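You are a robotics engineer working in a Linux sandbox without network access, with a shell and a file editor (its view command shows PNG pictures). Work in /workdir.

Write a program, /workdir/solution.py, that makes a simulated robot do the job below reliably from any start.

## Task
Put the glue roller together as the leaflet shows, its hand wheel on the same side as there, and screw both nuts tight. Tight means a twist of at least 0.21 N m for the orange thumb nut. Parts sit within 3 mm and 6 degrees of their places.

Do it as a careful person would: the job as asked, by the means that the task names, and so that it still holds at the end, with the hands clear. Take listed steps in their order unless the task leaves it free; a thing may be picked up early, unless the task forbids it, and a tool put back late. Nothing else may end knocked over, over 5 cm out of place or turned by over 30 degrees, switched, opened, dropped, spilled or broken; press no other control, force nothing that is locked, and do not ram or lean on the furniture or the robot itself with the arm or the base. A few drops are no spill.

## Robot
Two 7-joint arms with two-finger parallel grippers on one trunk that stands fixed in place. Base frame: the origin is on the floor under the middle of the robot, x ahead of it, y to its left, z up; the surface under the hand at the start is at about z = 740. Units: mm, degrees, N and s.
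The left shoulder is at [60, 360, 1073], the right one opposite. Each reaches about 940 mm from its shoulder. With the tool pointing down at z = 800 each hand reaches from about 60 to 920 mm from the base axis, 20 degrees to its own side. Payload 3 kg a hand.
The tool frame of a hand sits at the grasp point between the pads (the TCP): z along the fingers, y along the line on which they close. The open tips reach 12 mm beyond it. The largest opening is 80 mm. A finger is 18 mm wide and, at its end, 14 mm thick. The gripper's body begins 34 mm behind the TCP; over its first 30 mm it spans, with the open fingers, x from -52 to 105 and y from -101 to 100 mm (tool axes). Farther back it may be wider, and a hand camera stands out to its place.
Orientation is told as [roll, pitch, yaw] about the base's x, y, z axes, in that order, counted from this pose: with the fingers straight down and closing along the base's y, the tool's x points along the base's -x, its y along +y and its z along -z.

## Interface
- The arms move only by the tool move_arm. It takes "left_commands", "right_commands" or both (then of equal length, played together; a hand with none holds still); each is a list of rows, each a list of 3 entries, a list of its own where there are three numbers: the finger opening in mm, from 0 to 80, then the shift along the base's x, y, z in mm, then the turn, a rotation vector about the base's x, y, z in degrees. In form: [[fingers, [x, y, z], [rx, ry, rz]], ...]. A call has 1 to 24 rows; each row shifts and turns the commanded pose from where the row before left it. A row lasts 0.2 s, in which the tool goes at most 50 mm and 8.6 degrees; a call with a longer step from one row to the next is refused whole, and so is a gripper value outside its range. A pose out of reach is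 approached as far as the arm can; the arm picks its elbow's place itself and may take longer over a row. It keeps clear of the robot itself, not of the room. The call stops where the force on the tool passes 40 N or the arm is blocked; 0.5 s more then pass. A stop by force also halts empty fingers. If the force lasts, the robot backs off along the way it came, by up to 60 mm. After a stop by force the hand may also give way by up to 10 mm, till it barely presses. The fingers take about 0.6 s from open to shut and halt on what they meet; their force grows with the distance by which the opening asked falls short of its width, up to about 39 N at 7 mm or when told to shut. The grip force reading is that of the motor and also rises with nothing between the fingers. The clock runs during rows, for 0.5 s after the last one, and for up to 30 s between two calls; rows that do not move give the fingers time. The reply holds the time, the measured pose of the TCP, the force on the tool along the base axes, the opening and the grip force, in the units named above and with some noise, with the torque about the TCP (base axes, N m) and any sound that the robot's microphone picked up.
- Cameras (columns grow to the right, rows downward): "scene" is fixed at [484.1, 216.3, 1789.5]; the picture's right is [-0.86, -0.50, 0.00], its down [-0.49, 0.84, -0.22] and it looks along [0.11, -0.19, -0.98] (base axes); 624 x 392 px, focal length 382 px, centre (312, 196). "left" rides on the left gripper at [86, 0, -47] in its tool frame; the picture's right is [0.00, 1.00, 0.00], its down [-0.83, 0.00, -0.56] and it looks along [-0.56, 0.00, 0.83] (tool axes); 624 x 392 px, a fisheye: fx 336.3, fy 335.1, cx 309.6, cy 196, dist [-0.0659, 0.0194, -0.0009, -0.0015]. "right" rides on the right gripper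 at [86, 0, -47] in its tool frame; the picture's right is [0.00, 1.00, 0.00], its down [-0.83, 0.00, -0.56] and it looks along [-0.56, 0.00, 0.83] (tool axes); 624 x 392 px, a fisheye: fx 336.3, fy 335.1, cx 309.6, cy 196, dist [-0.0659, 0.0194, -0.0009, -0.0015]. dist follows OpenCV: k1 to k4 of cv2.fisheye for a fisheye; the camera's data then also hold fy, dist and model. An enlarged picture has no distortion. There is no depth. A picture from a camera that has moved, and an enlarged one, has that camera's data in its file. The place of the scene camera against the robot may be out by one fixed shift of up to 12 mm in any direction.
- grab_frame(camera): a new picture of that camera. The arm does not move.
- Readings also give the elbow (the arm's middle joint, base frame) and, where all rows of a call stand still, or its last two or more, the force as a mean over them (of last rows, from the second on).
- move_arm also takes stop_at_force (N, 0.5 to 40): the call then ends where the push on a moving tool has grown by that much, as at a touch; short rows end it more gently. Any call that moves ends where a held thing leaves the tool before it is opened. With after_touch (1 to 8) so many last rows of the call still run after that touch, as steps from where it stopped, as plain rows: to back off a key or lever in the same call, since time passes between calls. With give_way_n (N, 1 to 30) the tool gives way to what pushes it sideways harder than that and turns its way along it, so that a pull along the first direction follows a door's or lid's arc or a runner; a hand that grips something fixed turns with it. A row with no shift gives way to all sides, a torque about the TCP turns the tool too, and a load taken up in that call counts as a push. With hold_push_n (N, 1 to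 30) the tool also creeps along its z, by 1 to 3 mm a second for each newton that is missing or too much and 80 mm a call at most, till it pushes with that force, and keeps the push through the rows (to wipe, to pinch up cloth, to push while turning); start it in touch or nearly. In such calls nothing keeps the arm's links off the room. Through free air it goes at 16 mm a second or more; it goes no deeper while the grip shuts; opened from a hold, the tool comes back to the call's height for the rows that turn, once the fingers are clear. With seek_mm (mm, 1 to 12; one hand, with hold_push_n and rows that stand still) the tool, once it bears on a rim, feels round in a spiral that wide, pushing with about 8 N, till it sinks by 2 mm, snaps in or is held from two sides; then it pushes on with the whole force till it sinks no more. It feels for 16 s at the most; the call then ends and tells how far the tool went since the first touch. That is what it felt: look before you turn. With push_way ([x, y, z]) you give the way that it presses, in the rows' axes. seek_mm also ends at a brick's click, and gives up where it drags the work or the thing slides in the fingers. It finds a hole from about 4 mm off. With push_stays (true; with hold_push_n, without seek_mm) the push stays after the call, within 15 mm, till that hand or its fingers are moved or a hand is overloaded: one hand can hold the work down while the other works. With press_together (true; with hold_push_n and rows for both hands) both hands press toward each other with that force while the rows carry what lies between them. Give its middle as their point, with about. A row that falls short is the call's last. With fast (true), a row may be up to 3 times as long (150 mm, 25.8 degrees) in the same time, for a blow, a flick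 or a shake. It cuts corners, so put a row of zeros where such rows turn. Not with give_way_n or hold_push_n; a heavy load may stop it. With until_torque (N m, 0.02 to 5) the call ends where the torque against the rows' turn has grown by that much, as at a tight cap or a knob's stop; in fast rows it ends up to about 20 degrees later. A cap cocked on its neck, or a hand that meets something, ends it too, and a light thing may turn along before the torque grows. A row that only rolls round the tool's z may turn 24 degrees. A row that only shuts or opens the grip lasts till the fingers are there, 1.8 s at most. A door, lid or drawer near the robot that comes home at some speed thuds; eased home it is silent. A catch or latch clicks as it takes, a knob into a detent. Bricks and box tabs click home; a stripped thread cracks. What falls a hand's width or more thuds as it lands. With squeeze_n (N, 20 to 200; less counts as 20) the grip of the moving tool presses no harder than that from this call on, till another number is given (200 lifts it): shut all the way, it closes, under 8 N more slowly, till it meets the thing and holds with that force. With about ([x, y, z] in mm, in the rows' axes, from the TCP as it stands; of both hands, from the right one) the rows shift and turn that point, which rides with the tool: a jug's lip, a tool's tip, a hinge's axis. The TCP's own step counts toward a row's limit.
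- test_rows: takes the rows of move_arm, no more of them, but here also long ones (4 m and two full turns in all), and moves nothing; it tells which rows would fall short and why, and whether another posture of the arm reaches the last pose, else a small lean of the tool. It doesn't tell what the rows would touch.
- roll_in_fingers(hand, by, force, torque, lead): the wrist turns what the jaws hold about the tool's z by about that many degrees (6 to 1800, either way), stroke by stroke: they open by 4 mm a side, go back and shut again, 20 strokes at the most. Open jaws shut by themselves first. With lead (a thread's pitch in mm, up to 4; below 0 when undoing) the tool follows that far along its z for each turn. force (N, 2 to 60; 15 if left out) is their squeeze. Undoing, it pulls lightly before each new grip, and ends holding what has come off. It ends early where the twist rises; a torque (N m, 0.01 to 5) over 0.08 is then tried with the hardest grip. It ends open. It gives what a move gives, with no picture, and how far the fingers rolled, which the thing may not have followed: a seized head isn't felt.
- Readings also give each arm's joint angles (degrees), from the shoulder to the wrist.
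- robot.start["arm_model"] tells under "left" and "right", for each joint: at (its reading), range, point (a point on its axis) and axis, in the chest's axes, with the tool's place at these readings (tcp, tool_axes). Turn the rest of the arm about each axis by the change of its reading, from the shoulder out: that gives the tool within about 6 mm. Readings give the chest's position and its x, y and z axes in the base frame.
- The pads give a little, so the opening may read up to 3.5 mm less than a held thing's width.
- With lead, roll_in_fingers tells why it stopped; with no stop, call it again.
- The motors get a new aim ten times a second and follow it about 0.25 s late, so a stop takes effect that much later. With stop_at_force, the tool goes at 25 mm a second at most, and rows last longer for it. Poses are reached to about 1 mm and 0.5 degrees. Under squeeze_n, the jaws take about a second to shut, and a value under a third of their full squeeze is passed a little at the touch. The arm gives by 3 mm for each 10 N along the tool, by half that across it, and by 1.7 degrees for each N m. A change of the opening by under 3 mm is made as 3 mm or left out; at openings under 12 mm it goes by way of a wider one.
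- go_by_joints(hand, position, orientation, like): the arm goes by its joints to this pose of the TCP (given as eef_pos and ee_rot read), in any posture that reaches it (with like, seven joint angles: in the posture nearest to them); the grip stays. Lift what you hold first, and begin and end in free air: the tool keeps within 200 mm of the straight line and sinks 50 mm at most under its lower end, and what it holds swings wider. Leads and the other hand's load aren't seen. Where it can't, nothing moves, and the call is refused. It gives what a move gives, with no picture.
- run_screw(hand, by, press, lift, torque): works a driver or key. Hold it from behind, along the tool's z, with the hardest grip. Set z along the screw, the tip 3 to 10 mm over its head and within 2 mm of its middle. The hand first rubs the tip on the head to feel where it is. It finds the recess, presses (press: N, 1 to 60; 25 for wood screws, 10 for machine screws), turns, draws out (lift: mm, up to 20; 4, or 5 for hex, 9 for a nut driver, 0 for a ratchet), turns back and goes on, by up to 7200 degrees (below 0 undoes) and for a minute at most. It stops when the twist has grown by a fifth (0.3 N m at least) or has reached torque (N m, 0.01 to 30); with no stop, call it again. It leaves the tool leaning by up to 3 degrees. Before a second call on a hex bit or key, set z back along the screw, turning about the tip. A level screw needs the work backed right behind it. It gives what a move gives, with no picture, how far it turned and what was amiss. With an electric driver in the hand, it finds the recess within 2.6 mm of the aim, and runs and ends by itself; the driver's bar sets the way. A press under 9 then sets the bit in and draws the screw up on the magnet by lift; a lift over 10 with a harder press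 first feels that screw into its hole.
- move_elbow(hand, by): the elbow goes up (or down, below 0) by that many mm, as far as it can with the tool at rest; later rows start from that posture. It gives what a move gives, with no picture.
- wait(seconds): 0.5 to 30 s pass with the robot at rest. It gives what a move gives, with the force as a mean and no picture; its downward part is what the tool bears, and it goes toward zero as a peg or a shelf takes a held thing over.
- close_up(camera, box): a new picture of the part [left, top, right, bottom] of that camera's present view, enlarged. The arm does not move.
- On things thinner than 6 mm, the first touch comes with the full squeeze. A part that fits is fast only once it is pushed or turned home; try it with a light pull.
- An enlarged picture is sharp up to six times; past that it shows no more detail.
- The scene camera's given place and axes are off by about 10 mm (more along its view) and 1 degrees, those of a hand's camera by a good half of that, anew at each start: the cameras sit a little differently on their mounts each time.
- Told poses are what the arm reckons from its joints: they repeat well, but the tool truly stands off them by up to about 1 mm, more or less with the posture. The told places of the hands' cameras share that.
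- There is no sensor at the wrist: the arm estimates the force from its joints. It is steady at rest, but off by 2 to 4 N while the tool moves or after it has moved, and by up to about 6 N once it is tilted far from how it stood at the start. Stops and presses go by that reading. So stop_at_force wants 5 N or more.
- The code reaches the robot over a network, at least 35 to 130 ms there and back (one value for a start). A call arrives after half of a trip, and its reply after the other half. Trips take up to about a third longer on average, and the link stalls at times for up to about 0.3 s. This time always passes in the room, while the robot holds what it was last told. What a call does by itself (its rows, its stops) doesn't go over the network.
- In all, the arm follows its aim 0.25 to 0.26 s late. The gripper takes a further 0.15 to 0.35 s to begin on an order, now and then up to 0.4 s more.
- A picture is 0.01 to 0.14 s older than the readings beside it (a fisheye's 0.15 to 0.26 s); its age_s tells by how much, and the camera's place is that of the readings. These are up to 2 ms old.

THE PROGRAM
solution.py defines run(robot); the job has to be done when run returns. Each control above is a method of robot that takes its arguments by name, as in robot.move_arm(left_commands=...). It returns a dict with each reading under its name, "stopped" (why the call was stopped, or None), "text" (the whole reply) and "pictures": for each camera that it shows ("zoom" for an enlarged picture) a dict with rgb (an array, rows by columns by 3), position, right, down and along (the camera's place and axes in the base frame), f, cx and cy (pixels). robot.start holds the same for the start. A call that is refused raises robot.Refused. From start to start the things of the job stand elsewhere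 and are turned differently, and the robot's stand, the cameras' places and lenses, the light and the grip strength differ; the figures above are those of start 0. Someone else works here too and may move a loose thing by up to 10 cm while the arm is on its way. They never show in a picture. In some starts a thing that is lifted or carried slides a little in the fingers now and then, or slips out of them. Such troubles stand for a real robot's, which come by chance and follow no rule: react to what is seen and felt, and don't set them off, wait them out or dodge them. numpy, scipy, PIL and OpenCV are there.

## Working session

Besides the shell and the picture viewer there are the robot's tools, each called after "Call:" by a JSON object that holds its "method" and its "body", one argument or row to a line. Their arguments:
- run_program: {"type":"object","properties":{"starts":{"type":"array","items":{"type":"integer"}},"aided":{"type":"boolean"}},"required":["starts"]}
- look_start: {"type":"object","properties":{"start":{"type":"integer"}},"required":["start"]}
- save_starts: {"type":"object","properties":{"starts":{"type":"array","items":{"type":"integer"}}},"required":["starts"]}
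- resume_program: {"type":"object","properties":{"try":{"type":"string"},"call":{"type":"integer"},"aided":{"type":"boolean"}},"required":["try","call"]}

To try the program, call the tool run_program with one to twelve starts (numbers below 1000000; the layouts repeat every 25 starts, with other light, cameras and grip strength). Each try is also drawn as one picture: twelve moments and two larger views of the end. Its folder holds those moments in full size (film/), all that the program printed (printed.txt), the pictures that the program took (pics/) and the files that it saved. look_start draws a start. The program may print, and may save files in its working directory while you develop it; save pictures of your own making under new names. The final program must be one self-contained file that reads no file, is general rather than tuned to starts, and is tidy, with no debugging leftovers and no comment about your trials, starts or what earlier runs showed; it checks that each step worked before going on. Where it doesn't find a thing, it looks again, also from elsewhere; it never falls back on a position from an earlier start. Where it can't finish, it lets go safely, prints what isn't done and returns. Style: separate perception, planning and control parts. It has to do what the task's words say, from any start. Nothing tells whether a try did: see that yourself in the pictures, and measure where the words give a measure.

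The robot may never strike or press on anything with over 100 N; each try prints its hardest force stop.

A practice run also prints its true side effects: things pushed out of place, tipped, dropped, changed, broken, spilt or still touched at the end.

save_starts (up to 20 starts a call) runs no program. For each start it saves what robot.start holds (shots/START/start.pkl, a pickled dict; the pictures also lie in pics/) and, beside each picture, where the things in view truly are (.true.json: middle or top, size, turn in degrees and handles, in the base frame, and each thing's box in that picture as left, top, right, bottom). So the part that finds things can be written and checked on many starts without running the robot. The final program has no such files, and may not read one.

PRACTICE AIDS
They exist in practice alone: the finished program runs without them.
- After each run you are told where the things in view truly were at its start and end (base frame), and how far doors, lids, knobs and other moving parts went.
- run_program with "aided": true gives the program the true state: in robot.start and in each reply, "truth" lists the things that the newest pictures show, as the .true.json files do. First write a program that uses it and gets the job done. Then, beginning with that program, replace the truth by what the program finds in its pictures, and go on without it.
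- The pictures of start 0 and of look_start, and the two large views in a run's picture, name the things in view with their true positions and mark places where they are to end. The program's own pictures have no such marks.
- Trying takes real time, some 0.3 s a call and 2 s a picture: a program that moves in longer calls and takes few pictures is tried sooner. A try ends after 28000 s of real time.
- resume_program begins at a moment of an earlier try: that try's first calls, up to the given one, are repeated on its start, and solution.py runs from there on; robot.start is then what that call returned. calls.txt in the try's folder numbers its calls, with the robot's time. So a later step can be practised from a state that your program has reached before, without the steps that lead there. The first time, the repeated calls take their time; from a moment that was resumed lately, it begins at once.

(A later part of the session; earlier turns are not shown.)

View /workdir/tmp/a.png

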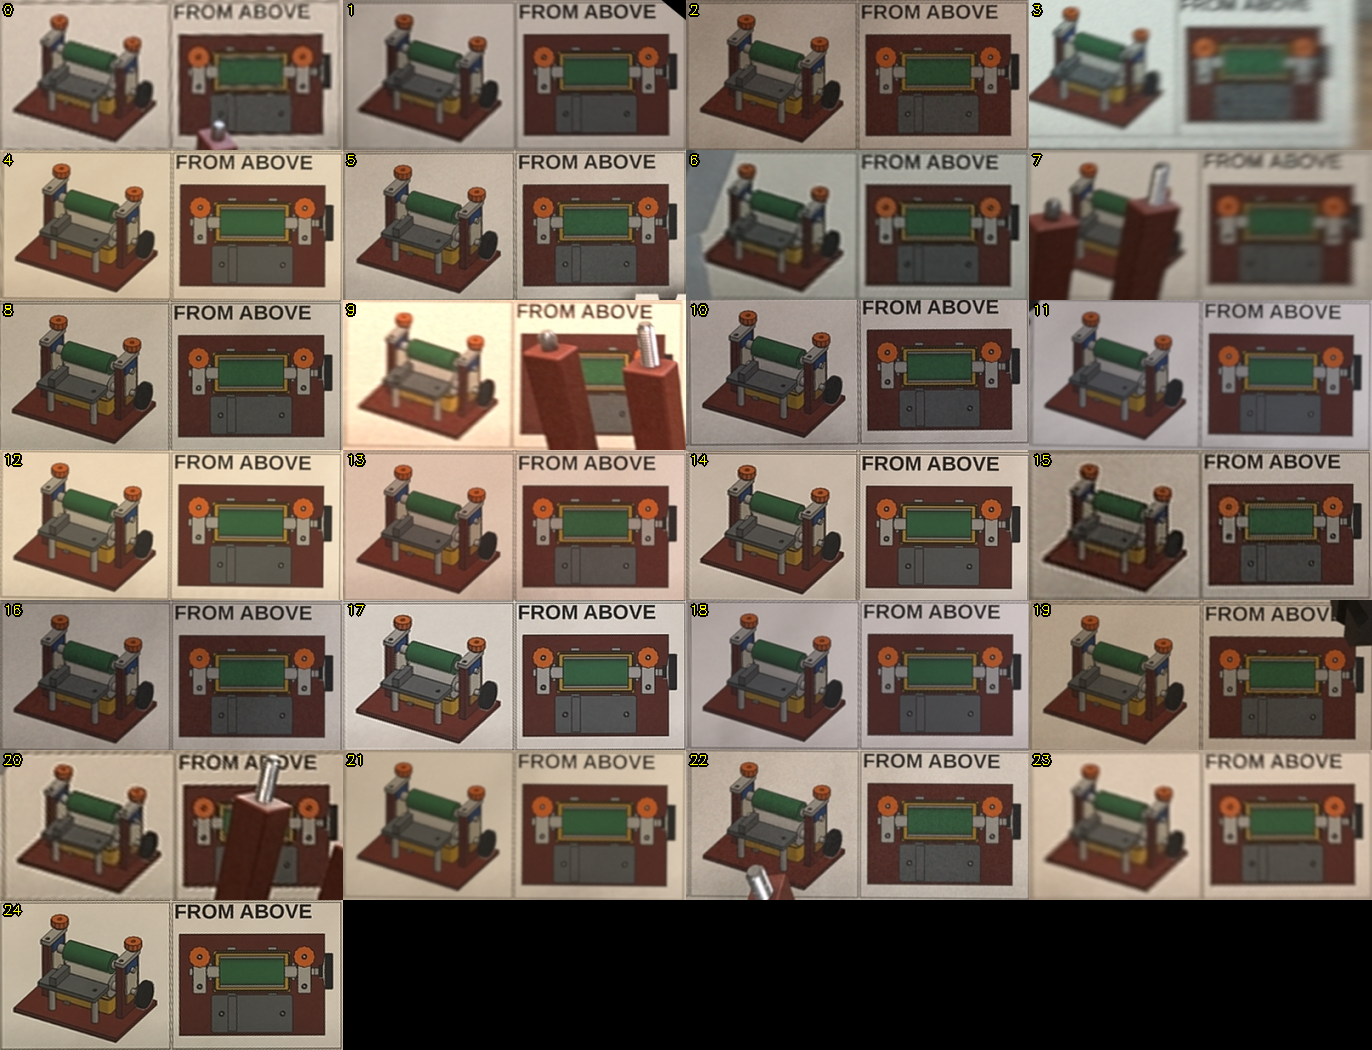

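Call:
{"method": "run_program", "body": {
  "starts": [100,102,103,104,107,108,109,111,112,114,115,117]
}}

```text
start 100: the program did not end by itself; ended at 156 s after 93 calls; force stops 0; side effects: none; picture: runs/037_start100/film.png
truly, at the start (base frame, mm): glue roller frame middle [750.0, 80.0, 804.0], turned 106.0 degrees; glue trough middle [589.0, 364.0, 763.0], turned 46.0 degrees; steel glue roller middle [798.0, 347.0, 778.0], turned -90.0 degrees; rubber pressure roller middle [710.0, 360.0, 772.0], turned -90.0 degrees; bronze bottom bearing middle [795.0, -346.0, 749.0], turned 30.0 degrees; tall nylon bearing middle [855.0, -112.0, 761.0], turned 15.0 degrees; blue cap bearing middle [849.0, -179.0, 754.0], turned 83.0 degrees; bridge bar middle [673.0, -254.0, 752.0], turned -155.0 degrees; bronze bottom bearing middle [721.0, -202.0, 757.0], turned 172.0 degrees; tall nylon bearing middle [603.0, -304.0, 769.0], turned -13.0 degrees; blue cap bearing middle [789.0, -241.0, 757.0], turned 167.0 degrees; bridge bar middle [880.0, -255.0, 744.0], turned -157.0 degrees; feed table middle [597.0, -102.0, 760.0], turned 26.0 degrees; orange thumb nut middle [733.0, -266.0, 756.0], turned 134.0 degrees; orange thumb nut middle [547.0, -202.0, 748.0], turned 146.0 degrees; roller board middle [708.0, 350.0, 761.0], turned -90.0 degrees
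truly, at the end (base frame, mm): glue roller frame middle [750.0, 80.0, 804.0], turned 106.0 degrees; glue trough middle [589.0, 364.0, 763.0], turned 46.0 degrees; steel glue roller middle [798.0, 347.0, 778.0], turned -90.0 degrees; rubber pressure roller middle [710.0, 360.0, 772.0], turned -90.0 degrees; bronze bottom bearing middle [795.0, -346.0, 749.0], turned 30.0 degrees; tall nylon bearing middle [855.0, -112.0, 761.0], turned 15.0 degrees; blue cap bearing middle [849.0, -179.0, 754.0], turned 83.0 degrees; bridge bar middle [673.0, -254.0, 752.0], turned -155.0 degrees; bronze bottom bearing middle [721.0, -202.0, 757.0], turned 172.0 degrees; tall nylon bearing middle [603.0, -304.0, 769.0], turned -13.0 degrees; blue cap bearing middle [789.0, -241.0, 757.0], turned 167.0 degrees; bridge bar middle [880.0, -255.0, 744.0], turned -157.0 degrees; feed table middle [597.0, -102.0, 760.0], turned 26.0 degrees; orange thumb nut middle [733.0, -266.0, 756.0], turned 134.0 degrees; orange thumb nut middle [547.0, -202.0, 748.0], turned 146.0 degrees; bearing board middle [708.0, -190.0, 744.0], turned -90.0 degrees

start 102: the program did not end by itself; ended at 154 s after 105 calls; force stops 0; side effects: none; picture: runs/037_start102/film.png
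truly, at the start (base frame, mm): glue roller frame middle [748.0, 38.0, 804.0], turned 71.0 degrees; glue trough middle [625.0, 356.0, 763.0], turned -113.0 degrees; steel glue roller middle [874.0, 394.0, 767.0], turned -152.0 degrees; rubber pressure roller middle [720.0, 336.0, 772.0], turned -91.0 degrees; bronze bottom bearing middle [670.0, -398.0, 749.0], turned 101.0 degrees; tall nylon bearing middle [779.0, -133.0, 769.0], turned 17.0 degrees; blue cap bearing middle [854.0, -278.0, 752.0], turned 36.0 degrees; bridge bar middle [777.0, -287.0, 752.0], turned 146.0 degrees; bronze bottom bearing middle [720.0, -248.0, 757.0], turned -95.0 degrees; tall nylon bearing middle [822.0, -211.0, 769.0], turned -115.0 degrees; blue cap bearing middle [561.0, -279.0, 752.0], turned 47.0 degrees; bridge bar middle [693.0, -339.0, 752.0], turned -59.0 degrees; feed table middle [595.0, -180.0, 760.0], turned -124.0 degrees; orange thumb nut middle [752.0, -197.0, 756.0], turned -21.0 degrees; orange thumb nut middle [608.0, -331.0, 756.0], turned 166.0 degrees; roller board middle [718.0, 326.0, 761.0], turned -91.0 degrees
truly, at the end (base frame, mm): glue roller frame middle [748.0, 38.0, 804.0], turned 71.0 degrees; glue trough middle [625.0, 356.0, 763.0], turned -113.0 degrees; steel glue roller middle [874.0, 394.0, 767.0], turned -152.0 degrees; rubber pressure roller middle [720.0, 336.0, 772.0], turned -91.0 degrees; bronze bottom bearing middle [670.0, -398.0, 749.0], turned 101.0 degrees; tall nylon bearing middle [779.0, -133.0, 769.0], turned 17.0 degrees; blue cap bearing middle [854.0, -278.0, 752.0], turned 36.0 degrees; bridge bar middle [777.0, -287.0, 752.0], turned 146.0 degrees; bronze bottom bearing middle [720.0, -248.0, 757.0], turned -95.0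 degrees; tall nylon bearing middle [822.0, -211.0, 769.0], turned -115.0 degrees; blue cap bearing middle [561.0, -279.0, 752.0], turned 47.0 degrees; bridge bar middle [693.0, -339.0, 752.0], turned -59.0 degrees; feed table middle [595.0, -180.0, 760.0], turned -124.0 degrees; orange thumb nut middle [752.0, -197.0, 756.0], turned -21.0 degrees; orange thumb nut middle [608.0, -331.0, 756.0], turned 166.0 degrees; yellow cloth middle [957.0, -329.0, 756.0], its own corners [[912.0, -333.0, 759.0], [938.0, -444.0, 741.0], [911.0, -281.0, 751.0], [991.0, -258.0, 745.0]], 23% lying open

start 103: the program ran to its end; ended at 1575 s after 762 calls; force stops 1, the hardest at 40 N; side effects: none; picture: runs/037_start103/film.png
truly, at the start (base frame, mm): glue roller frame middle [789.0, 26.0, 804.0], turned -24.0 degrees; glue trough middle [625.0, 268.0, 763.0], turned -71.0 degrees; steel glue roller middle [842.0, 307.0, 778.0], turned -93.0 degrees; rubber pressure roller middle [755.0, 324.0, 772.0], turned -93.0 degrees; bronze bottom bearing middle [763.0, -147.0, 757.0], turned -90.0 degrees; tall nylon bearing middle [830.0, -123.0, 769.0], turned 120.0 degrees; blue cap bearing middle [696.0, -291.0, 757.0], turned 19.0 degrees; bridge bar middle [874.0, -265.0, 752.0], turned 34.0 degrees; bronze bottom bearing middle [600.0, -327.0, 749.0], turned -10.0 degrees; tall nylon bearing middle [771.0, -312.0, 769.0], turned -178.0 degrees; blue cap bearing middle [823.0, -336.0, 757.0], turned 98.0 degrees; bridge bar middle [784.0, -217.0, 752.0], turned -39.0 degrees; feed table middle [670.0, -178.0, 760.0], turned -90.0 degrees; orange thumb nut middle [587.0, -242.0, 748.0], turned 45.0 degrees; orange thumb nut middle [714.0, -361.0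, 756.0], turned -11.0 degrees; bearing board middle [758.0, -240.0, 744.0], turned -90.0 degrees
truly, at the end (base frame, mm): glue roller frame middle [653.0, 33.0, 804.0], turned 88.0 degrees; glue trough middle [635.0, 34.0, 765.0], turned -92.0 degrees; steel glue roller middle [636.0, 47.0, 792.0], turned 88.0 degrees; rubber pressure roller middle [635.0, 34.0, 835.0], turned -92.0 degrees; bronze bottom bearing middle [633.0, -38.0, 783.0], turned 88.0 degrees; tall nylon bearing middle [637.0, 106.0, 813.0], turned -92.0 degrees; blue cap bearing middle [633.0, -38.0, 844.0], turned 88.0 degrees; bridge bar middle [636.0, 106.0, 857.0], turned 88.0 degrees; bronze bottom bearing middle [638.0, 106.0, 783.0], turned -92.0 degrees; tall nylon bearing middle [633.0, -38.0, 813.0], turned -92.0 degrees; blue cap bearing middle [637.0, 106.0, 844.0], turned 88.0 degrees; bridge bar middle [633.0, -38.0, 857.0], turned -92.0 degrees; feed table middle [693.0, 32.0, 817.0], turned 88.0 degrees; orange thumb nut middle [617.0, 107.0, 869.0], turned -76.0 degrees; orange thumb nut middle [612.0, -37.0, 869.0], turned -102.0 degrees

start 104: the program ran to its end; ended at 1859 s after 855 calls; force stops 0; side effects: none; picture: runs/037_start104/film.png
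truly, at the start (base frame, mm): glue roller frame middle [658.0, -23.0, 804.0], turned -178.0 degrees; glue trough middle [566.0, 318.0, 762.0], turned -127.0 degrees; steel glue roller middle [857.0, 354.0, 768.0], turned -50.0 degrees; rubber pressure roller middle [711.0, 290.0, 772.0], turned -89.0 degrees; bronze bottom bearing middle [680.0, -158.0, 757.0], turned -110.0 degrees; tall nylon bearing middle [839.0, -80.0, 761.0], turned -45.0 degrees; blue cap bearing middle [749.0, -306.0, 757.0], turned 69.0 degrees; bridge bar middle [715.0, -254.0, 752.0], turned 110.0 degrees; bronze bottom bearing middle [713.0, -209.0, 757.0], turned -90.0 degrees; tall nylon bearing middle [875.0, -313.0, 761.0], turned -92.0 degrees; blue cap bearing middle [659.0, -270.0, 757.0], turned -3.0 degrees; bridge bar middle [683.0, -349.0, 752.0], turned -82.0 degrees; feed table middle [620.0, -178.0, 760.0], turned -90.0 degrees; orange thumb nut middle [554.0, -354.0, 748.0], turned -172.0 degrees; orange thumb nut middle [551.0, -262.0, 748.0], turned 73.0 degrees; roller board middle [710.0, 280.0, 761.0], turned -89.0 degrees
truly, at the end (base frame, mm): glue roller frame middle [658.0, -23.0, 804.0], turned -178.0 degrees; glue trough middle [659.0, -41.0, 765.0], turned -178.0 degrees; steel glue roller middle [644.0, -41.0, 792.0], turned -179.0 degrees; rubber pressure roller middle [658.0, -41.0, 835.0], turned -178.0 degrees; bronze bottom bearing middle [731.0, -39.0, 783.0], turned -179.0 degrees; tall nylon bearing middle [586.0, -43.0, 813.0], turned 2.0 degrees; blue cap bearing middle [731.0, -39.0, 844.0], turned 1.0 degrees; bridge bar middle [586.0, -43.0, 857.0], turned 2.0 degrees; bronze bottom bearing middle [586.0, -43.0, 783.0], turned -178.0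 degrees; tall nylon bearing middle [731.0, -39.0, 813.0], turned -179.0 degrees; blue cap bearing middle [586.0, -43.0, 844.0], turned -178.0 degrees; bridge bar middle [730.0, -38.0, 857.0], turned 1.0 degrees; feed table middle [657.0, 18.0, 817.0], turned -178.0 degrees; orange thumb nut middle [587.0, -63.0, 869.0], turned 154.0 degrees; orange thumb nut middle [731.0, -59.0, 869.0], turned -113.0 degrees

start 107: the program ran to its end; ended at 2158 s after 1059 calls; force stops 0; side effects: none; picture: runs/037_start107/film.png
truly, at the start (base frame, mm): glue roller frame middle [759.0, 0.0, 804.0], turned -160.0 degrees; glue trough middle [580.0, 327.0, 763.0], turned -73.0 degrees; steel glue roller middle [865.0, 338.0, 769.0], turned 23.0 degrees; rubber pressure roller middle [709.0, 314.0, 772.0], turned -89.0 degrees; bronze bottom bearing middle [700.0, -202.0, 757.0], turned -80.0 degrees; tall nylon bearing middle [766.0, -149.0, 769.0], turned 32.0 degrees; blue cap bearing middle [780.0, -287.0, 757.0], turned -67.0 degrees; bridge bar middle [865.0, -223.0, 744.0], turned 30.0 degrees; bronze bottom bearing middle [540.0, -236.0, 749.0], turned -15.0 degrees; tall nylon bearing middle [796.0, -209.0, 769.0], turned -90.0 degrees; blue cap bearing middle [708.0, -268.0, 757.0], turned 35.0 degrees; bridge bar middle [673.0, -335.0, 752.0], turned -148.0 degrees; feed table middle [620.0, -178.0, 760.0], turned -90.0 degrees; orange thumb nut middle [551.0, -311.0, 748.0], turned 128.0 degrees; orange thumb nut middle [570.0, -369.0, 749.0], turned 51.0 degrees; roller board middle [707.0, 304.0, 761.0], turned -89.0 degrees
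truly, at the end (base frame, mm): glue roller frame middle [686.0, 21.0, 804.0], turned 132.0 degrees; glue trough middle [673.0, 8.0, 765.0], turned -48.0 degrees; steel glue roller middle [665.0, 18.0, 792.0], turned 132.0 degrees; rubber pressure roller middle [673.0, 9.0, 835.0], turned -48.0 degrees; bronze bottom bearing middle [721.0, -45.0, 783.0], turned -48.0 degrees; tall nylon bearing middle [722.0, -45.0, 813.0], turned -48.0 degrees; blue cap bearing middle [624.0, 62.0, 844.0], turned -48.0 degrees; bridge bar middle [625.0, 61.0, 857.0], turned -48.0 degrees; bronze bottom bearing middle [625.0, 62.0, 783.0], turned 132.0 degrees; tall nylon bearing middle [625.0, 62.0, 813.0], turned -48.0 degrees; blue cap bearing middle [722.0, -45.0, 844.0], turned -48.0 degrees; bridge bar middle [721.0, -45.0, 857.0], turned -48.0 degrees; feed table middle [716.0, 47.0, 817.0], turned 132.0 degrees; orange thumb nut middle [706.0, -59.0, 869.0], turned -94.0 degrees; orange thumb nut middle [609.0, 48.0, 869.0], turned -94.0 degrees

start 108: the program ran to its end; ended at 1775 s after 817 calls; force stops 0; side effects: none; picture: runs/037_start108/film.png
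truly, at the start (base frame, mm): glue roller frame middle [740.0, -22.0, 804.0], turned -93.0 degrees; glue trough middle [600.0, 332.0, 763.0], turned 121.0 degrees; steel glue roller middle [845.0, 281.0, 769.0], turned 152.0 degrees; rubber pressure roller middle [710.0, 260.0, 772.0], turned -90.0 degrees; bronze bottom bearing middle [752.0, -233.0, 757.0], turned -179.0 degrees; tall nylon bearing middle [851.0, -77.0, 761.0], turned -150.0 degrees; blue cap bearing middle [856.0, -254.0, 749.0], turned -161.0 degrees; bridge bar middle [728.0, -380.0, 752.0], turned 9.0 degrees; bronze bottom bearing middle [638.0, -408.0, 757.0], turned 177.0 degrees; tall nylon bearing middle [696.0, -280.0, 769.0], turned -144.0 degrees; blue cap bearing middle [784.0, -352.0, 757.0], turned -168.0 degrees; bridge bar middle [683.0, -384.0, 752.0], turned 7.0 degrees; feed table middle [569.0, -202.0, 759.0], turned 129.0 degrees; orange thumb nut middle [589.0, -422.0, 756.0], turned 68.0 degrees; orange thumb nut middle [538.0, -308.0, 748.0], turned -159.0 degrees; roller board middle [708.0, 250.0, 761.0], turned -90.0 degrees
truly, at the end (base frame, mm): glue roller frame middle [680.0, -20.0, 804.0], turned -64.0 degrees; glue trough middle [697.0, -11.0, 765.0], turned 116.0 degrees; steel glue roller middle [702.0, -23.0, 792.0], turned -64.0 degrees; rubber pressure roller middle [697.0, -12.0, 835.0], turned -64.0 degrees; bronze bottom bearing middle [666.0, 53.0, 783.0], turned 116.0 degrees; tall nylon bearing middle [728.0, -77.0, 813.0], turned -64.0 degrees; blue cap bearing middle [728.0, -77.0, 844.0], turned -65.0 degrees; bridge bar middle [665.0, 53.0, 857.0], turned 115.0 degrees; bronze bottom bearing middle [728.0, -77.0, 783.0], turned 115.0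 degrees; tall nylon bearing middle [665.0, 54.0, 813.0], turned 116.0 degrees; blue cap bearing middle [665.0, 53.0, 844.0], turned -64.0 degrees; bridge bar middle [727.0, -77.0, 857.0], turned -64.0 degrees; feed table middle [644.0, -37.0, 817.0], turned -64.0 degrees; orange thumb nut middle [684.0, 62.0, 869.0], turned -27.0 degrees; orange thumb nut middle [746.0, -68.0, 869.0], turned -32.0 degrees

start 109: the program ran to its end; ended at 2443 s after 1307 calls; force stops 0; side effects: none; picture: runs/037_start109/film.png
truly, at the start (base frame, mm): glue roller frame middle [794.0, -79.0, 804.0], turned 157.0 degrees; glue trough middle [663.0, 233.0, 763.0], turned 99.0 degrees; steel glue roller middle [834.0, 177.0, 778.0], turned -92.0 degrees; rubber pressure roller middle [746.0, 192.0, 772.0], turned -92.0 degrees; bronze bottom bearing middle [840.0, -451.0, 757.0], turned 139.0 degrees; tall nylon bearing middle [863.0, -263.0, 769.0], turned 175.0 degrees; blue cap bearing middle [842.0, -383.0, 757.0], turned 103.0 degrees; bridge bar middle [772.0, -337.0, 752.0], turned -152.0 degrees; bronze bottom bearing middle [839.0, -322.0, 757.0], turned -174.0 degrees; tall nylon bearing middle [927.0, -405.0, 761.0], turned 24.0 degrees; blue cap bearing middle [696.0, -388.0, 757.0], turned -134.0 degrees; bridge bar middle [672.0, -458.0, 752.0], turned 116.0 degrees; feed table middle [649.0, -256.0, 760.0], turned -34.0 degrees; orange thumb nut middle [597.0, -387.0, 748.0], turned -52.0 degrees; orange thumb nut middle [880.0, -313.0, 756.0], turned -88.0 degrees; roller board middle [744.0, 182.0, 761.0], turned -92.0 degrees
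truly, at the end (base frame, mm): glue roller frame middle [683.0, -53.0, 804.0], turned 160.0 degrees; glue trough middle [677.0, -70.0, 765.0], turned 160.0 degrees; steel glue roller middle [665.0, -66.0, 792.0], turned 160.0 degrees; rubber pressure roller middle [746.0, 192.0, 772.0], turned -92.0 degrees; bronze bottom bearing middle [745.0, -94.0, 783.0], turned 161.0 degrees; tall nylon bearing middle [863.0, -263.0, 769.0], turned 175.0 degrees; blue cap bearing middle [842.0, -383.0, 757.0], turned 103.0 degrees; bridge bar middle [772.0, -337.0, 752.0], turned -152.0 degrees; bronze bottom bearing middle [610.0, -46.0, 783.0], turned -20.0 degrees; tall nylon bearing middle [746.0, -95.0, 813.0], turned 160.0 degrees; blue cap bearing middle [696.0, -388.0, 757.0], turned -134.0 degrees; bridge bar middle [672.0, -458.0, 752.0], turned 116.0 degrees; feed table middle [649.0, -256.0, 760.0], turned -33.0 degrees; orange thumb nut middle [597.0, -387.0, 748.0], turned -52.0 degrees; orange thumb nut middle [880.0, -313.0, 756.0], turned -88.0 degrees; base unit drawer middle [250.0, 691.0, 739.0], slid to 0.0 (shut 0.0, open 445.0)
truly, parts that move: base unit drawer slides from 0 (shut) to 445 (open) mm: 0 at the start, 0 to 0 on the way, 0 at the end

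start 111: the program ran to its end; ended at 1669 s after 759 calls; force stops 0; side effects: none; picture: runs/037_start111/film.png
truly, at the start (base frame, mm): glue roller frame middle [740.0, -27.0, 804.0], turned -95.0 degrees; glue trough middle [574.0, 284.0, 763.0], turned 41.0 degrees; steel glue roller middle [800.0, 250.0, 778.0], turned -87.0 degrees; rubber pressure roller middle [712.0, 259.0, 772.0], turned -87.0 degrees; bronze bottom bearing middle [565.0, -193.0, 749.0], turned -171.0 degrees; tall nylon bearing middle [864.0, -99.0, 761.0], turned 167.0 degrees; blue cap bearing middle [837.0, -240.0, 757.0], turned -157.0 degrees; bridge bar middle [581.0, -412.0, 752.0], turned -168.0 degrees; bronze bottom bearing middle [713.0, -259.0, 757.0], turned -90.0 degrees; tall nylon bearing middle [872.0, -346.0, 761.0], turned -117.0 degrees; blue cap bearing middle [738.0, -302.0, 757.0], turned -174.0 degrees; bridge bar middle [541.0, -287.0, 744.0], turned 162.0 degrees; feed table middle [620.0, -228.0, 760.0], turned -90.0 degrees; orange thumb nut middle [620.0, -330.0, 756.0], turned -90.0 degrees; orange thumb nut middle [651.0, -402.0, 756.0], turned -70.0 degrees; roller board middle [710.0, 249.0, 761.0], turned -87.0 degrees
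truly, at the end (base frame, mm): glue roller frame middle [683.0, -25.0, 804.0], turned -67.0 degrees; glue trough middle [699.0, -17.0, 765.0], turned 113.0 degrees; steel glue roller middle [705.0, -29.0, 792.0], turned -67.0 degrees; rubber pressure roller middle [700.0, -18.0, 835.0], turned -67.0 degrees; bronze bottom bearing middle [729.0, -84.0, 783.0], turned -67.0 degrees; tall nylon bearing middle [729.0, -84.0, 813.0], turned 113.0 degrees; blue cap bearing middle [729.0, -84.0, 844.0], turned 113.0 degrees; bridge bar middle [672.0, 49.0, 857.0], turned 113.0 degrees; bronze bottom bearing middle [671.0, 49.0, 783.0], turned -67.0 degrees; tall nylon bearing middle [671.0, 49.0, 813.0], turned -67.0 degrees; blue cap bearing middle [672.0, 49.0, 844.0], turned 113.0 degrees; bridge bar middle [729.0, -83.0, 857.0], turned 113.0 degrees; feed table middle [646.0, -40.0, 817.0], turned -67.0 degrees; orange thumb nut middle [747.0, -76.0, 869.0], turned -113.0 degrees; orange thumb nut middle [690.0, 57.0, 869.0], turned -23.0 degrees

start 112: the program did not end by itself; ended at 918 s after 474 calls; force stops 0; side effects: none; picture: runs/037_start112/film.png
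truly, at the start (base frame, mm): glue roller frame middle [749.0, -8.0, 804.0], turned -104.0 degrees; glue trough middle [545.0, 367.0, 761.0], turned 113.0 degrees; steel glue roller middle [825.0, 340.0, 769.0], turned -145.0 degrees; rubber pressure roller middle [685.0, 296.0, 772.0], turned -93.0 degrees; bronze bottom bearing middle [713.0, -197.0, 757.0], turned -90.0 degrees; tall nylon bearing middle [768.0, -174.0, 769.0], turned 155.0 degrees; blue cap bearing middle [856.0, -274.0, 749.0], turned 150.0 degrees; bridge bar middle [783.0, -256.0, 752.0], turned 43.0 degrees; bronze bottom bearing middle [754.0, -335.0, 757.0], turned -48.0 degrees; tall nylon bearing middle [676.0, -401.0, 769.0], turned -135.0 degrees; blue cap bearing middle [811.0, -319.0, 757.0], turned 2.0 degrees; bridge bar middle [877.0, -355.0, 744.0], turned -93.0 degrees; feed table middle [612.0, -252.0, 760.0], turned 159.0 degrees; orange thumb nut middle [669.0, -336.0, 756.0], turned -178.0 degrees; orange thumb nut middle [566.0, -406.0, 751.0], turned 71.0 degrees; bearing board middle [708.0, -290.0, 744.0], turned -90.0 degrees
truly, at the end (base frame, mm): glue roller frame middle [670.0, -5.0, 804.0], turned -64.0 degrees; glue trough middle [687.0, 2.0, 765.0], turned 116.0 degrees; steel glue roller middle [692.0, -10.0, 792.0], turned -64.0 degrees; rubber pressure roller middle [687.0, 2.0, 835.0], turned -64.0 degrees; bronze bottom bearing middle [718.0, -63.0, 783.0], turned -64.0 degrees; tall nylon bearing middle [656.0, 68.0, 813.0], turned 116.0 degrees; blue cap bearing middle [856.0, -274.0, 749.0], turned 150.0 degrees; bridge bar middle [783.0, -256.0, 752.0], turned 43.0 degrees; bronze bottom bearing middle [655.0, 67.0, 783.0], turned -65.0 degrees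; tall nylon bearing middle [718.0, -63.0, 813.0], turned 115.0 degrees; blue cap bearing middle [655.0, 67.0, 844.0], turned -65.0 degrees; bridge bar middle [877.0, -355.0, 744.0], turned -93.0 degrees; feed table middle [612.0, -252.0, 760.0], turned 159.0 degrees; orange thumb nut middle [669.0, -336.0, 756.0], turned -178.0 degrees; orange thumb nut middle [566.0, -406.0, 751.0], turned 71.0 degrees; roller board middle [683.0, 286.0, 761.0], turned -93.0 degrees

start 114: the program ran to its end; ended at 1847 s after 839 calls; force stops 0; side effects: none; picture: runs/037_start114/film.png
truly, at the start (base frame, mm): glue roller frame middle [742.0, -17.0, 804.0], turned -96.0 degrees; glue trough middle [599.0, 235.0, 763.0], turned 33.0 degrees; steel glue roller middle [791.0, 255.0, 778.0], turned -94.0 degrees; rubber pressure roller middle [704.0, 275.0, 772.0], turned -94.0 degrees; bronze bottom bearing middle [739.0, -197.0, 757.0], turned -173.0 degrees; tall nylon bearing middle [814.0, -205.0, 769.0], turned 172.0 degrees; blue cap bearing middle [765.0, -367.0, 757.0], turned 118.0 degrees; bridge bar middle [714.0, -323.0, 752.0], turned -86.0 degrees; bronze bottom bearing middle [547.0, -365.0, 749.0], turned -101.0 degrees; tall nylon bearing middle [856.0, -289.0, 766.0], turned -100.0 degrees; blue cap bearing middle [819.0, -359.0, 757.0], turned -107.0 degrees; bridge bar middle [698.0, -407.0, 752.0], turned -4.0 degrees; feed table middle [592.0, -254.0, 760.0], turned 47.0 degrees; orange thumb nut middle [697.0, -270.0, 756.0], turned 158.0 degrees; orange thumb nut middle [620.0, -376.0, 756.0], turned -20.0 degrees; roller board middle [701.0, 265.0, 761.0], turned -94.0 degrees
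truly, at the end (base frame, mm): glue roller frame middle [675.0, -13.0, 804.0], turned -61.0 degrees; glue trough middle [691.0, -5.0, 765.0], turned 119.0 degrees; steel glue roller middle [697.0, -17.0, 792.0], turned -61.0 degrees; rubber pressure roller middle [692.0, -5.0, 835.0], turned -61.0 degrees; bronze bottom bearing middle [656.0, 58.0, 783.0], turned 119.0 degrees; tall nylon bearing middle [656.0, 58.0, 813.0], turned 119.0 degrees; blue cap bearing middle [727.0, -68.0, 844.0], turned 119.0 degrees; bridge bar middle [656.0, 58.0, 857.0], turned -61.0 degrees; bronze bottom bearing middle [726.0, -68.0, 783.0], turned 119.0 degrees; tall nylon bearing middle [726.0, -67.0, 813.0], turned -61.0 degrees; blue cap bearing middle [657.0, 58.0, 844.0], turned -61.0 degrees; bridge bar middle [725.0, -68.0, 857.0], turned -62.0 degrees; feed table middle [640.0, -33.0, 817.0], turned -61.0 degrees; orange thumb nut middle [674.0, 68.0, 869.0], turned -80.0 degrees; orange thumb nut middle [744.0, -58.0, 869.0], turned 95.0 degrees

start 115: the program ran to its end; ended at 1932 s after 849 calls; force stops 0; side effects: none; picture: runs/037_start115/film.png
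truly, at the start (base frame, mm): glue roller frame middle [746.0, 29.0, 804.0], turned 149.0 degrees; glue trough middle [605.0, 313.0, 763.0], turned -172.0 degrees; steel glue roller middle [825.0, 274.0, 770.0], turned -81.0 degrees; rubber pressure roller middle [704.0, 309.0, 772.0], turned -93.0 degrees; bronze bottom bearing middle [684.0, -150.0, 757.0], turned -6.0 degrees; tall nylon bearing middle [796.0, -147.0, 769.0], turned -90.0 degrees; blue cap bearing middle [680.0, -326.0, 757.0], turned 174.0 degrees; bridge bar middle [547.0, -261.0, 744.0], turned 177.0 degrees; bronze bottom bearing middle [583.0, -379.0, 754.0], turned -11.0 degrees; tall nylon bearing middle [814.0, -196.0, 769.0], turned 155.0 degrees; blue cap bearing middle [849.0, -333.0, 754.0], turned -111.0 degrees; bridge bar middle [634.0, -363.0, 752.0], turned -27.0 degrees; feed table middle [620.0, -178.0, 760.0], turned -90.0 degrees; orange thumb nut middle [847.0, -269.0, 749.0], turned 174.0 degrees; orange thumb nut middle [741.0, -289.0, 756.0], turned -74.0 degrees; roller board middle [701.0, 300.0, 761.0], turned -93.0 degrees
truly, at the end (base frame, mm): glue roller frame middle [688.0, 30.0, 804.0], turned 125.0 degrees; glue trough middle [674.0, 19.0, 765.0], turned -56.0 degrees; steel glue roller middle [666.0, 30.0, 792.0], turned 125.0 degrees; rubber pressure roller middle [674.0, 19.0, 835.0], turned -55.0 degrees; bronze bottom bearing middle [714.0, -40.0, 783.0], turned -55.0 degrees; tall nylon bearing middle [715.0, -40.0, 813.0], turned 125.0 degrees; blue cap bearing middle [715.0, -40.0, 844.0], turned 126.0 degrees; bridge bar middle [633.0, 78.0, 857.0], turned 125.0 degrees; bronze bottom bearing middle [633.0, 79.0, 783.0], turned -55.0 degrees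; tall nylon bearing middle [632.0, 78.0, 813.0], turned -55.0 degrees; blue cap bearing middle [632.0, 79.0, 844.0], turned 125.0 degrees; bridge bar middle [715.0, -40.0, 857.0], turned -55.0 degrees; feed table middle [721.0, 52.0, 817.0], turned 124.0 degrees; orange thumb nut middle [616.0, 67.0, 869.0], turned 9.0 degrees; orange thumb nut middle [698.0, -52.0, 869.0], turned -74.0 degrees

start 117: the program ran to its end; ended at 1683 s after 763 calls; force stops 0; side effects: none; picture: runs/037_start117/film.png
truly, at the start (base frame, mm): glue roller frame middle [738.0, 30.0, 804.0], turned -90.0 degrees; glue trough middle [652.0, 432.0, 763.0], turned 90.0 degrees; steel glue roller middle [874.0, 387.0, 769.0], turned 30.0 degrees; rubber pressure roller middle [718.0, 350.0, 772.0], turned -97.0 degrees; bronze bottom bearing middle [685.0, -159.0, 757.0], turned -174.0 degrees; tall nylon bearing middle [875.0, -58.0, 761.0], turned 132.0 degrees; blue cap bearing middle [850.0, -322.0, 753.0], turned -87.0 degrees; bridge bar middle [713.0, -271.0, 752.0], turned -90.0 degrees; bronze bottom bearing middle [580.0, -257.0, 757.0], turned 152.0 degrees; tall nylon bearing middle [686.0, -229.0, 769.0], turned 89.0 degrees; blue cap bearing middle [825.0, -272.0, 757.0], turned -120.0 degrees; bridge bar middle [757.0, -345.0, 752.0], turned -21.0 degrees; feed table middle [583.0, -139.0, 760.0], turned 66.0 degrees; orange thumb nut middle [855.0, -199.0, 748.0], turned 83.0 degrees; orange thumb nut middle [620.0, -340.0, 756.0], turned -90.0 degrees; roller board middle [715.0, 340.0, 761.0], turned -97.0 degrees
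truly, at the end (base frame, mm): glue roller frame middle [676.0, 25.0, 804.0], turned -56.0 degrees; glue trough middle [690.0, 35.0, 765.0], turned 124.0 degrees; steel glue roller middle [698.0, 25.0, 792.0], turned -56.0 degrees; rubber pressure roller middle [691.0, 36.0, 835.0], turned -56.0 degrees; bronze bottom bearing middle [651.0, 95.0, 783.0], turned 124.0 degrees; tall nylon bearing middle [731.0, -24.0, 813.0], turned 124.0 degrees; blue cap bearing middle [731.0, -24.0, 844.0], turned -56.0 degrees; bridge bar middle [731.0, -24.0, 857.0], turned -56.0 degrees; bronze bottom bearing middle [731.0, -24.0, 783.0], turned -56.0 degrees; tall nylon bearing middle [650.0, 95.0, 813.0], turned -56.0 degrees; blue cap bearing middle [650.0, 96.0, 844.0], turned -56.0 degrees; bridge bar middle [651.0, 95.0, 857.0], turned -56.0 degrees; feed table middle [642.0, 3.0, 817.0], turned -56.0 degrees; orange thumb nut middle [748.0, -12.0, 869.0], turned 82.0 degrees; orange thumb nut middle [667.0, 107.0, 869.0], turned 174.0 degrees; roller board middle [715.0, 340.0, 761.0], turned -97.0 degrees
```

```bash
cd /workdir && for s in 100 102 112; do echo == $s; ls runs/037_start$s; cat runs/037_start$s/printed.txt | tail -8; tail -4 runs/037_start$s/log.txt | cut -c1-250; tail -2 runs/037_start$s/calls.txt | cut -c1-200; done; free -m; cat /sys/fs/cgroup/memory.max /sys/fs/cgroup/memory.peak /sys/fs/cgroup/memory.events 2>/dev/null; dmesg 2>/dev/null | tail
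```

```text
== 100
calls.txt
film
film.png
log.txt
moves.txt
pics
printed.txt
solution.py
[93 155s r106]   search bridge bar p[22, 28] 0.24 seen 0.86 tint 0.92 [ 595.  -312.9  766.1] [ 80.6  13.9 -21.7] 
[93 155s r110]   search feed table p[22, 28] 0.19 seen 0.90 tint 0.33 [ 589.1 -285.5  771.7] [113.6   0.   90.1] 
[93 155s r112]   search steel roller p[23, 29] 0.27 seen 1.00 tint 0.84 [ 606.6 -104.1  764.1] [   0.    -5.4 -152.2] 
[93 155s r113]   search bridge bar p[23, 29] 0.30 seen 0.84 tint 0.98 [ 600.6 -125.   755.7] [-32.4 -61.8 -28.4] 
92 155.5 s close_up
93 155.6 s close_up
== 102
calls.txt
film
film.png
log.txt
moves.txt
pics
printed.txt
solution.py
[105 152s r256]   search bronze bearing p[25, 37] 0.75 seen 1.00 tint 0.93 [ 668.6 -400.   748.6] [ -0.5  -0.2 -79. ] 
[105 152s r257]   search thumb nut p[25, 37] 0.25 seen 1.00 tint 0.00 [ 669.4 -397.1  751.9] [ 43.8 -38.5 -46.1] 
[105 152s r258]   search steel roller p[27, 39] 0.21 seen 0.77 tint 0.20 [ 784.8 -309.7  805. ] [  0.   23.5 145.1] 
[105 152s r258]   search bridge bar p[27, 39] 0.74 seen 1.00 tint 0.83 [ 776.3 -289.   752.5] [ -0.1   0.1 -34.2] 
104 153.7 s close_up
105 153.8 s close_up
== 112
calls.txt
film
film.png
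log.pkl
log.txt
moves.txt
pics
printed.txt
solution.py
[474 918s r965]   best frame p[113] 0.75 seen 0.28 tint 0.75 [685.5   2.7 740. ] [ -0.    0.1 -64.5] n1 moved [-0.3  0.3 -0. ] [-0.   0.1 -0. ]
[474 918s r965]   best blue cap p[113] 0.82 seen 0.95 tint 1.00 [654.8  67.4 843.2] [  0.3   1.4 -64.6] n6 moved [ 0.3  0.2 -0.5] [ 0.3  1.3 -0.1]
[474 918s r965] inspect -> blue cap True 0.82
[474 918s r965] STATE step7
473 918.1 s wait
474 918.3 s close_up
               total        used        free      shared  buff/cache   available
Mem:            3984         375        3403          13         445        3609
Swap:              0           0           0
```

```bash
cd /workdir && python3 summ.py 037 | cut -c1-1800
```

```text
037_start100 calls 93 real 113 survey |  | low 
037_start102 calls 105 real 258 survey |  | low 
037_start103 calls 762 real 1772 step13 | drag ; drag ; 200:STOPPED move_arm stopped in row 20 (right hand): the force on the tool passed its limit at 40 N (the readings  ; drag ; drag ; drag ; 512:lineup5(blue cap) ; 590:lineup5(bridge bar) ; T0.37 ; T0.47 ; left 0 | low frame p85:0.54
037_start104 calls 855 real 2046 step13 | 286:stuck steel roller 3.8/12.8 ; 287:STOPPED move_arm stopped in row 3 (left hand): it sank and bears again, or is held from two sides; the command ; 287:TEXT the left tool went since the first touch: [-3.2, 0.0, -3.6] ; 287:seek 3.7  ; 353:stuck nylon bearing 5.2/63.5 ; 354:STOPPED move_arm stopped in row 3 (right hand): it sank and bears again, or is held from two sides; the comman ; 354:TEXT the right tool went since the first touch: [-0.4, -0.9, -5.2] ; 354:seek 5.4  ; 475:STOPPED move_arm stopped in row 4 (right hand): the held thing left the tool; the commanded pose is now the me ; 475:!the right arm was stopped on its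 way: stopped in row 4 (right hand): the held thing left the tool; the commanded pose is now the measured one. ; 514:STOPPED move_arm stopped in row 24 (right hand): the held thing left the tool; the commanded pose is now the m ; 514:!the right arm was stopped on its way: stopped in row 24 (right hand): the held thing left the tool; the commanded pose is now the measured one. ; T0.54 ; T0.54 ; 726:down(feed table) ; 727:STOPPED move_arm stopped in row 4 (right hand): the held thing left the tool; the commanded pose is now the me ; 727:!the right arm was stopped on its way: stopped in row 4 (right hand): the held thing left the tool; the commanded pose is now the measured one. ; 763:down(feed table) ; 798:STOPPED move_arm stopped in row 9 (right hand): the held thing left the tool; the commanded pose is now the me ; 798:!the right arm was stopped on its way: stopped in row 9 (right hand): the held thing left the tool; the commanded pose is now the measured one. ; left 0 | low 
037_start107 calls 1059 real 2137 step13 | drag ; drag ; drag ; drag ; 385:!the steel roller is no longer held as it was. ; 391:STOPPED move_arm stopped in row 1 (left hand): the held thing left the tool; the commanded pose is now the mea ; 391:!the left arm was stopped on its way: stopped in row 1 (left hand): the held thing left the tool; the commanded pose is now the measured one. ; 453:lineup5(steel roller) ; 535:lineup7(nylon bearing) ; 653:STOPPED move_arm stopped in row 4 (right hand): the held thing left the tool; the commanded pose is now the me ; 653:!the right arm was stopped on its way: stopped in row 4 (right hand): the held thing left the tool; the commanded pose is now the measured one. ; 711:!the bridge bar can't go in as it is held. ; 712:down(bridge bar) ; 719:stuck bridge bar 1.9/15.0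 ; 766:lineup5(bridge bar) ; rake ; 843:!the thumb nut is not in the fingers as it should be. ; 844:down(thumb nut) ; T0.52 ; 945:down(thumb nut) ; T0.46 ; left 0 | low frame p87:0.52 thumb nut p186:0.39,p186:0.36
037_start108 calls 817 real 1967 step13 | drag ; 278:down(steel roller) ; 378:down(nylon bearing) ; 470:!the blue cap is not where it was. ; 534:down(blue cap) ; 586:lineup5(blue cap) ; T0.59 ; T0.60 ; left 0 | low blue cap p114:0.02 frame p155:0.47
037_start109 calls 1307 real 2065 step4 | drag ; drag ; drag ; 330:!the glue trough is not where it was. ; 441:down(bronze bearing) ; 748:down(nylon bearing) ; !!<run_path>.Hopeless: the nylon bearing is nowhere to be seen ; left 9 | low glue trough p96:0.17
037_start111 calls 759 real 1854 step13 | drag ; 341:down(nylon bearing) ; 434:STOPPED move_arm stopped in row 8 (right hand): the held thing left the tool; the commanded pose is now the me ; 434:!the right arm was stopped on its way: stopped in row 8 (right hand): the held thing left the tool; the commanded pose is now the measured one. ; 490:lineup5(blue cap) ; 512:STOPPED move_arm stopped in row 7 (right hand): the held thing left the tool; the commanded pose is now the me ; 512:!the right arm was stopped on its way: stopped in row 7 (right hand): the held thing left the tool; the commanded pose is now the measured one. ; T0.60 ; T0.53 ; left 0 | low 
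037_start112 calls 474 real 965 step7 | drag ; drag | low 
037_start114 calls 839 real 1965 step13 | drag ; drag ; 237:lineup5(glue trough) ; 240:stuck glue trough 2.5/6.8 ; 241:STOPPED move_arm stopped in row 3 (left hand): it sank and bears again, or is held from two sides; the command ; 241:TEXT the left tool went since the first touch: [0.0, 0.9, -1.9] ; 241:seek 2.0  ; 246:UNSEATED glue trough ; 421:!the nylon bearing can't go in as it is held. ; 422:down(nylon bearing) ; 467:down(nylon bearing) ; 510:lineup5(nylon bearing) ; 518:UNSEATED nylon bearing ; T0.47 ; T0.55 ; left 0 | low frame p73:0.48,p75:0.48,p76:0.47,p81:0.53 nylon bearing p125:0.53,p126:0.30
037_start115 calls 849 real 2084 step13 | drag ; drag ; 265:lineup7(glue trough) ; 279:!the bronze bearing is not where it was. ; 542:!the blue cap can't go in as it is held. ; 543:down(blue cap) ; T0.57 ; 737:down(thumb nut) ; T0.51 ; left 0 | low glue trough p72:0.53,p72:0.54,p73:0.50,p74:0.54 bronze bearing p80:0.04 blue cap p126:0.53 bridge bar p144:0.50,p144:0.51 frame p153:0.53
037_start117 calls 763 real 1867 step13 | drag ; drag ; 383:down(nylon bearing) ; T0.40 ; 658:down(thumb nut) ; T0.45 ; left 0 | low frame p86:0.53
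```

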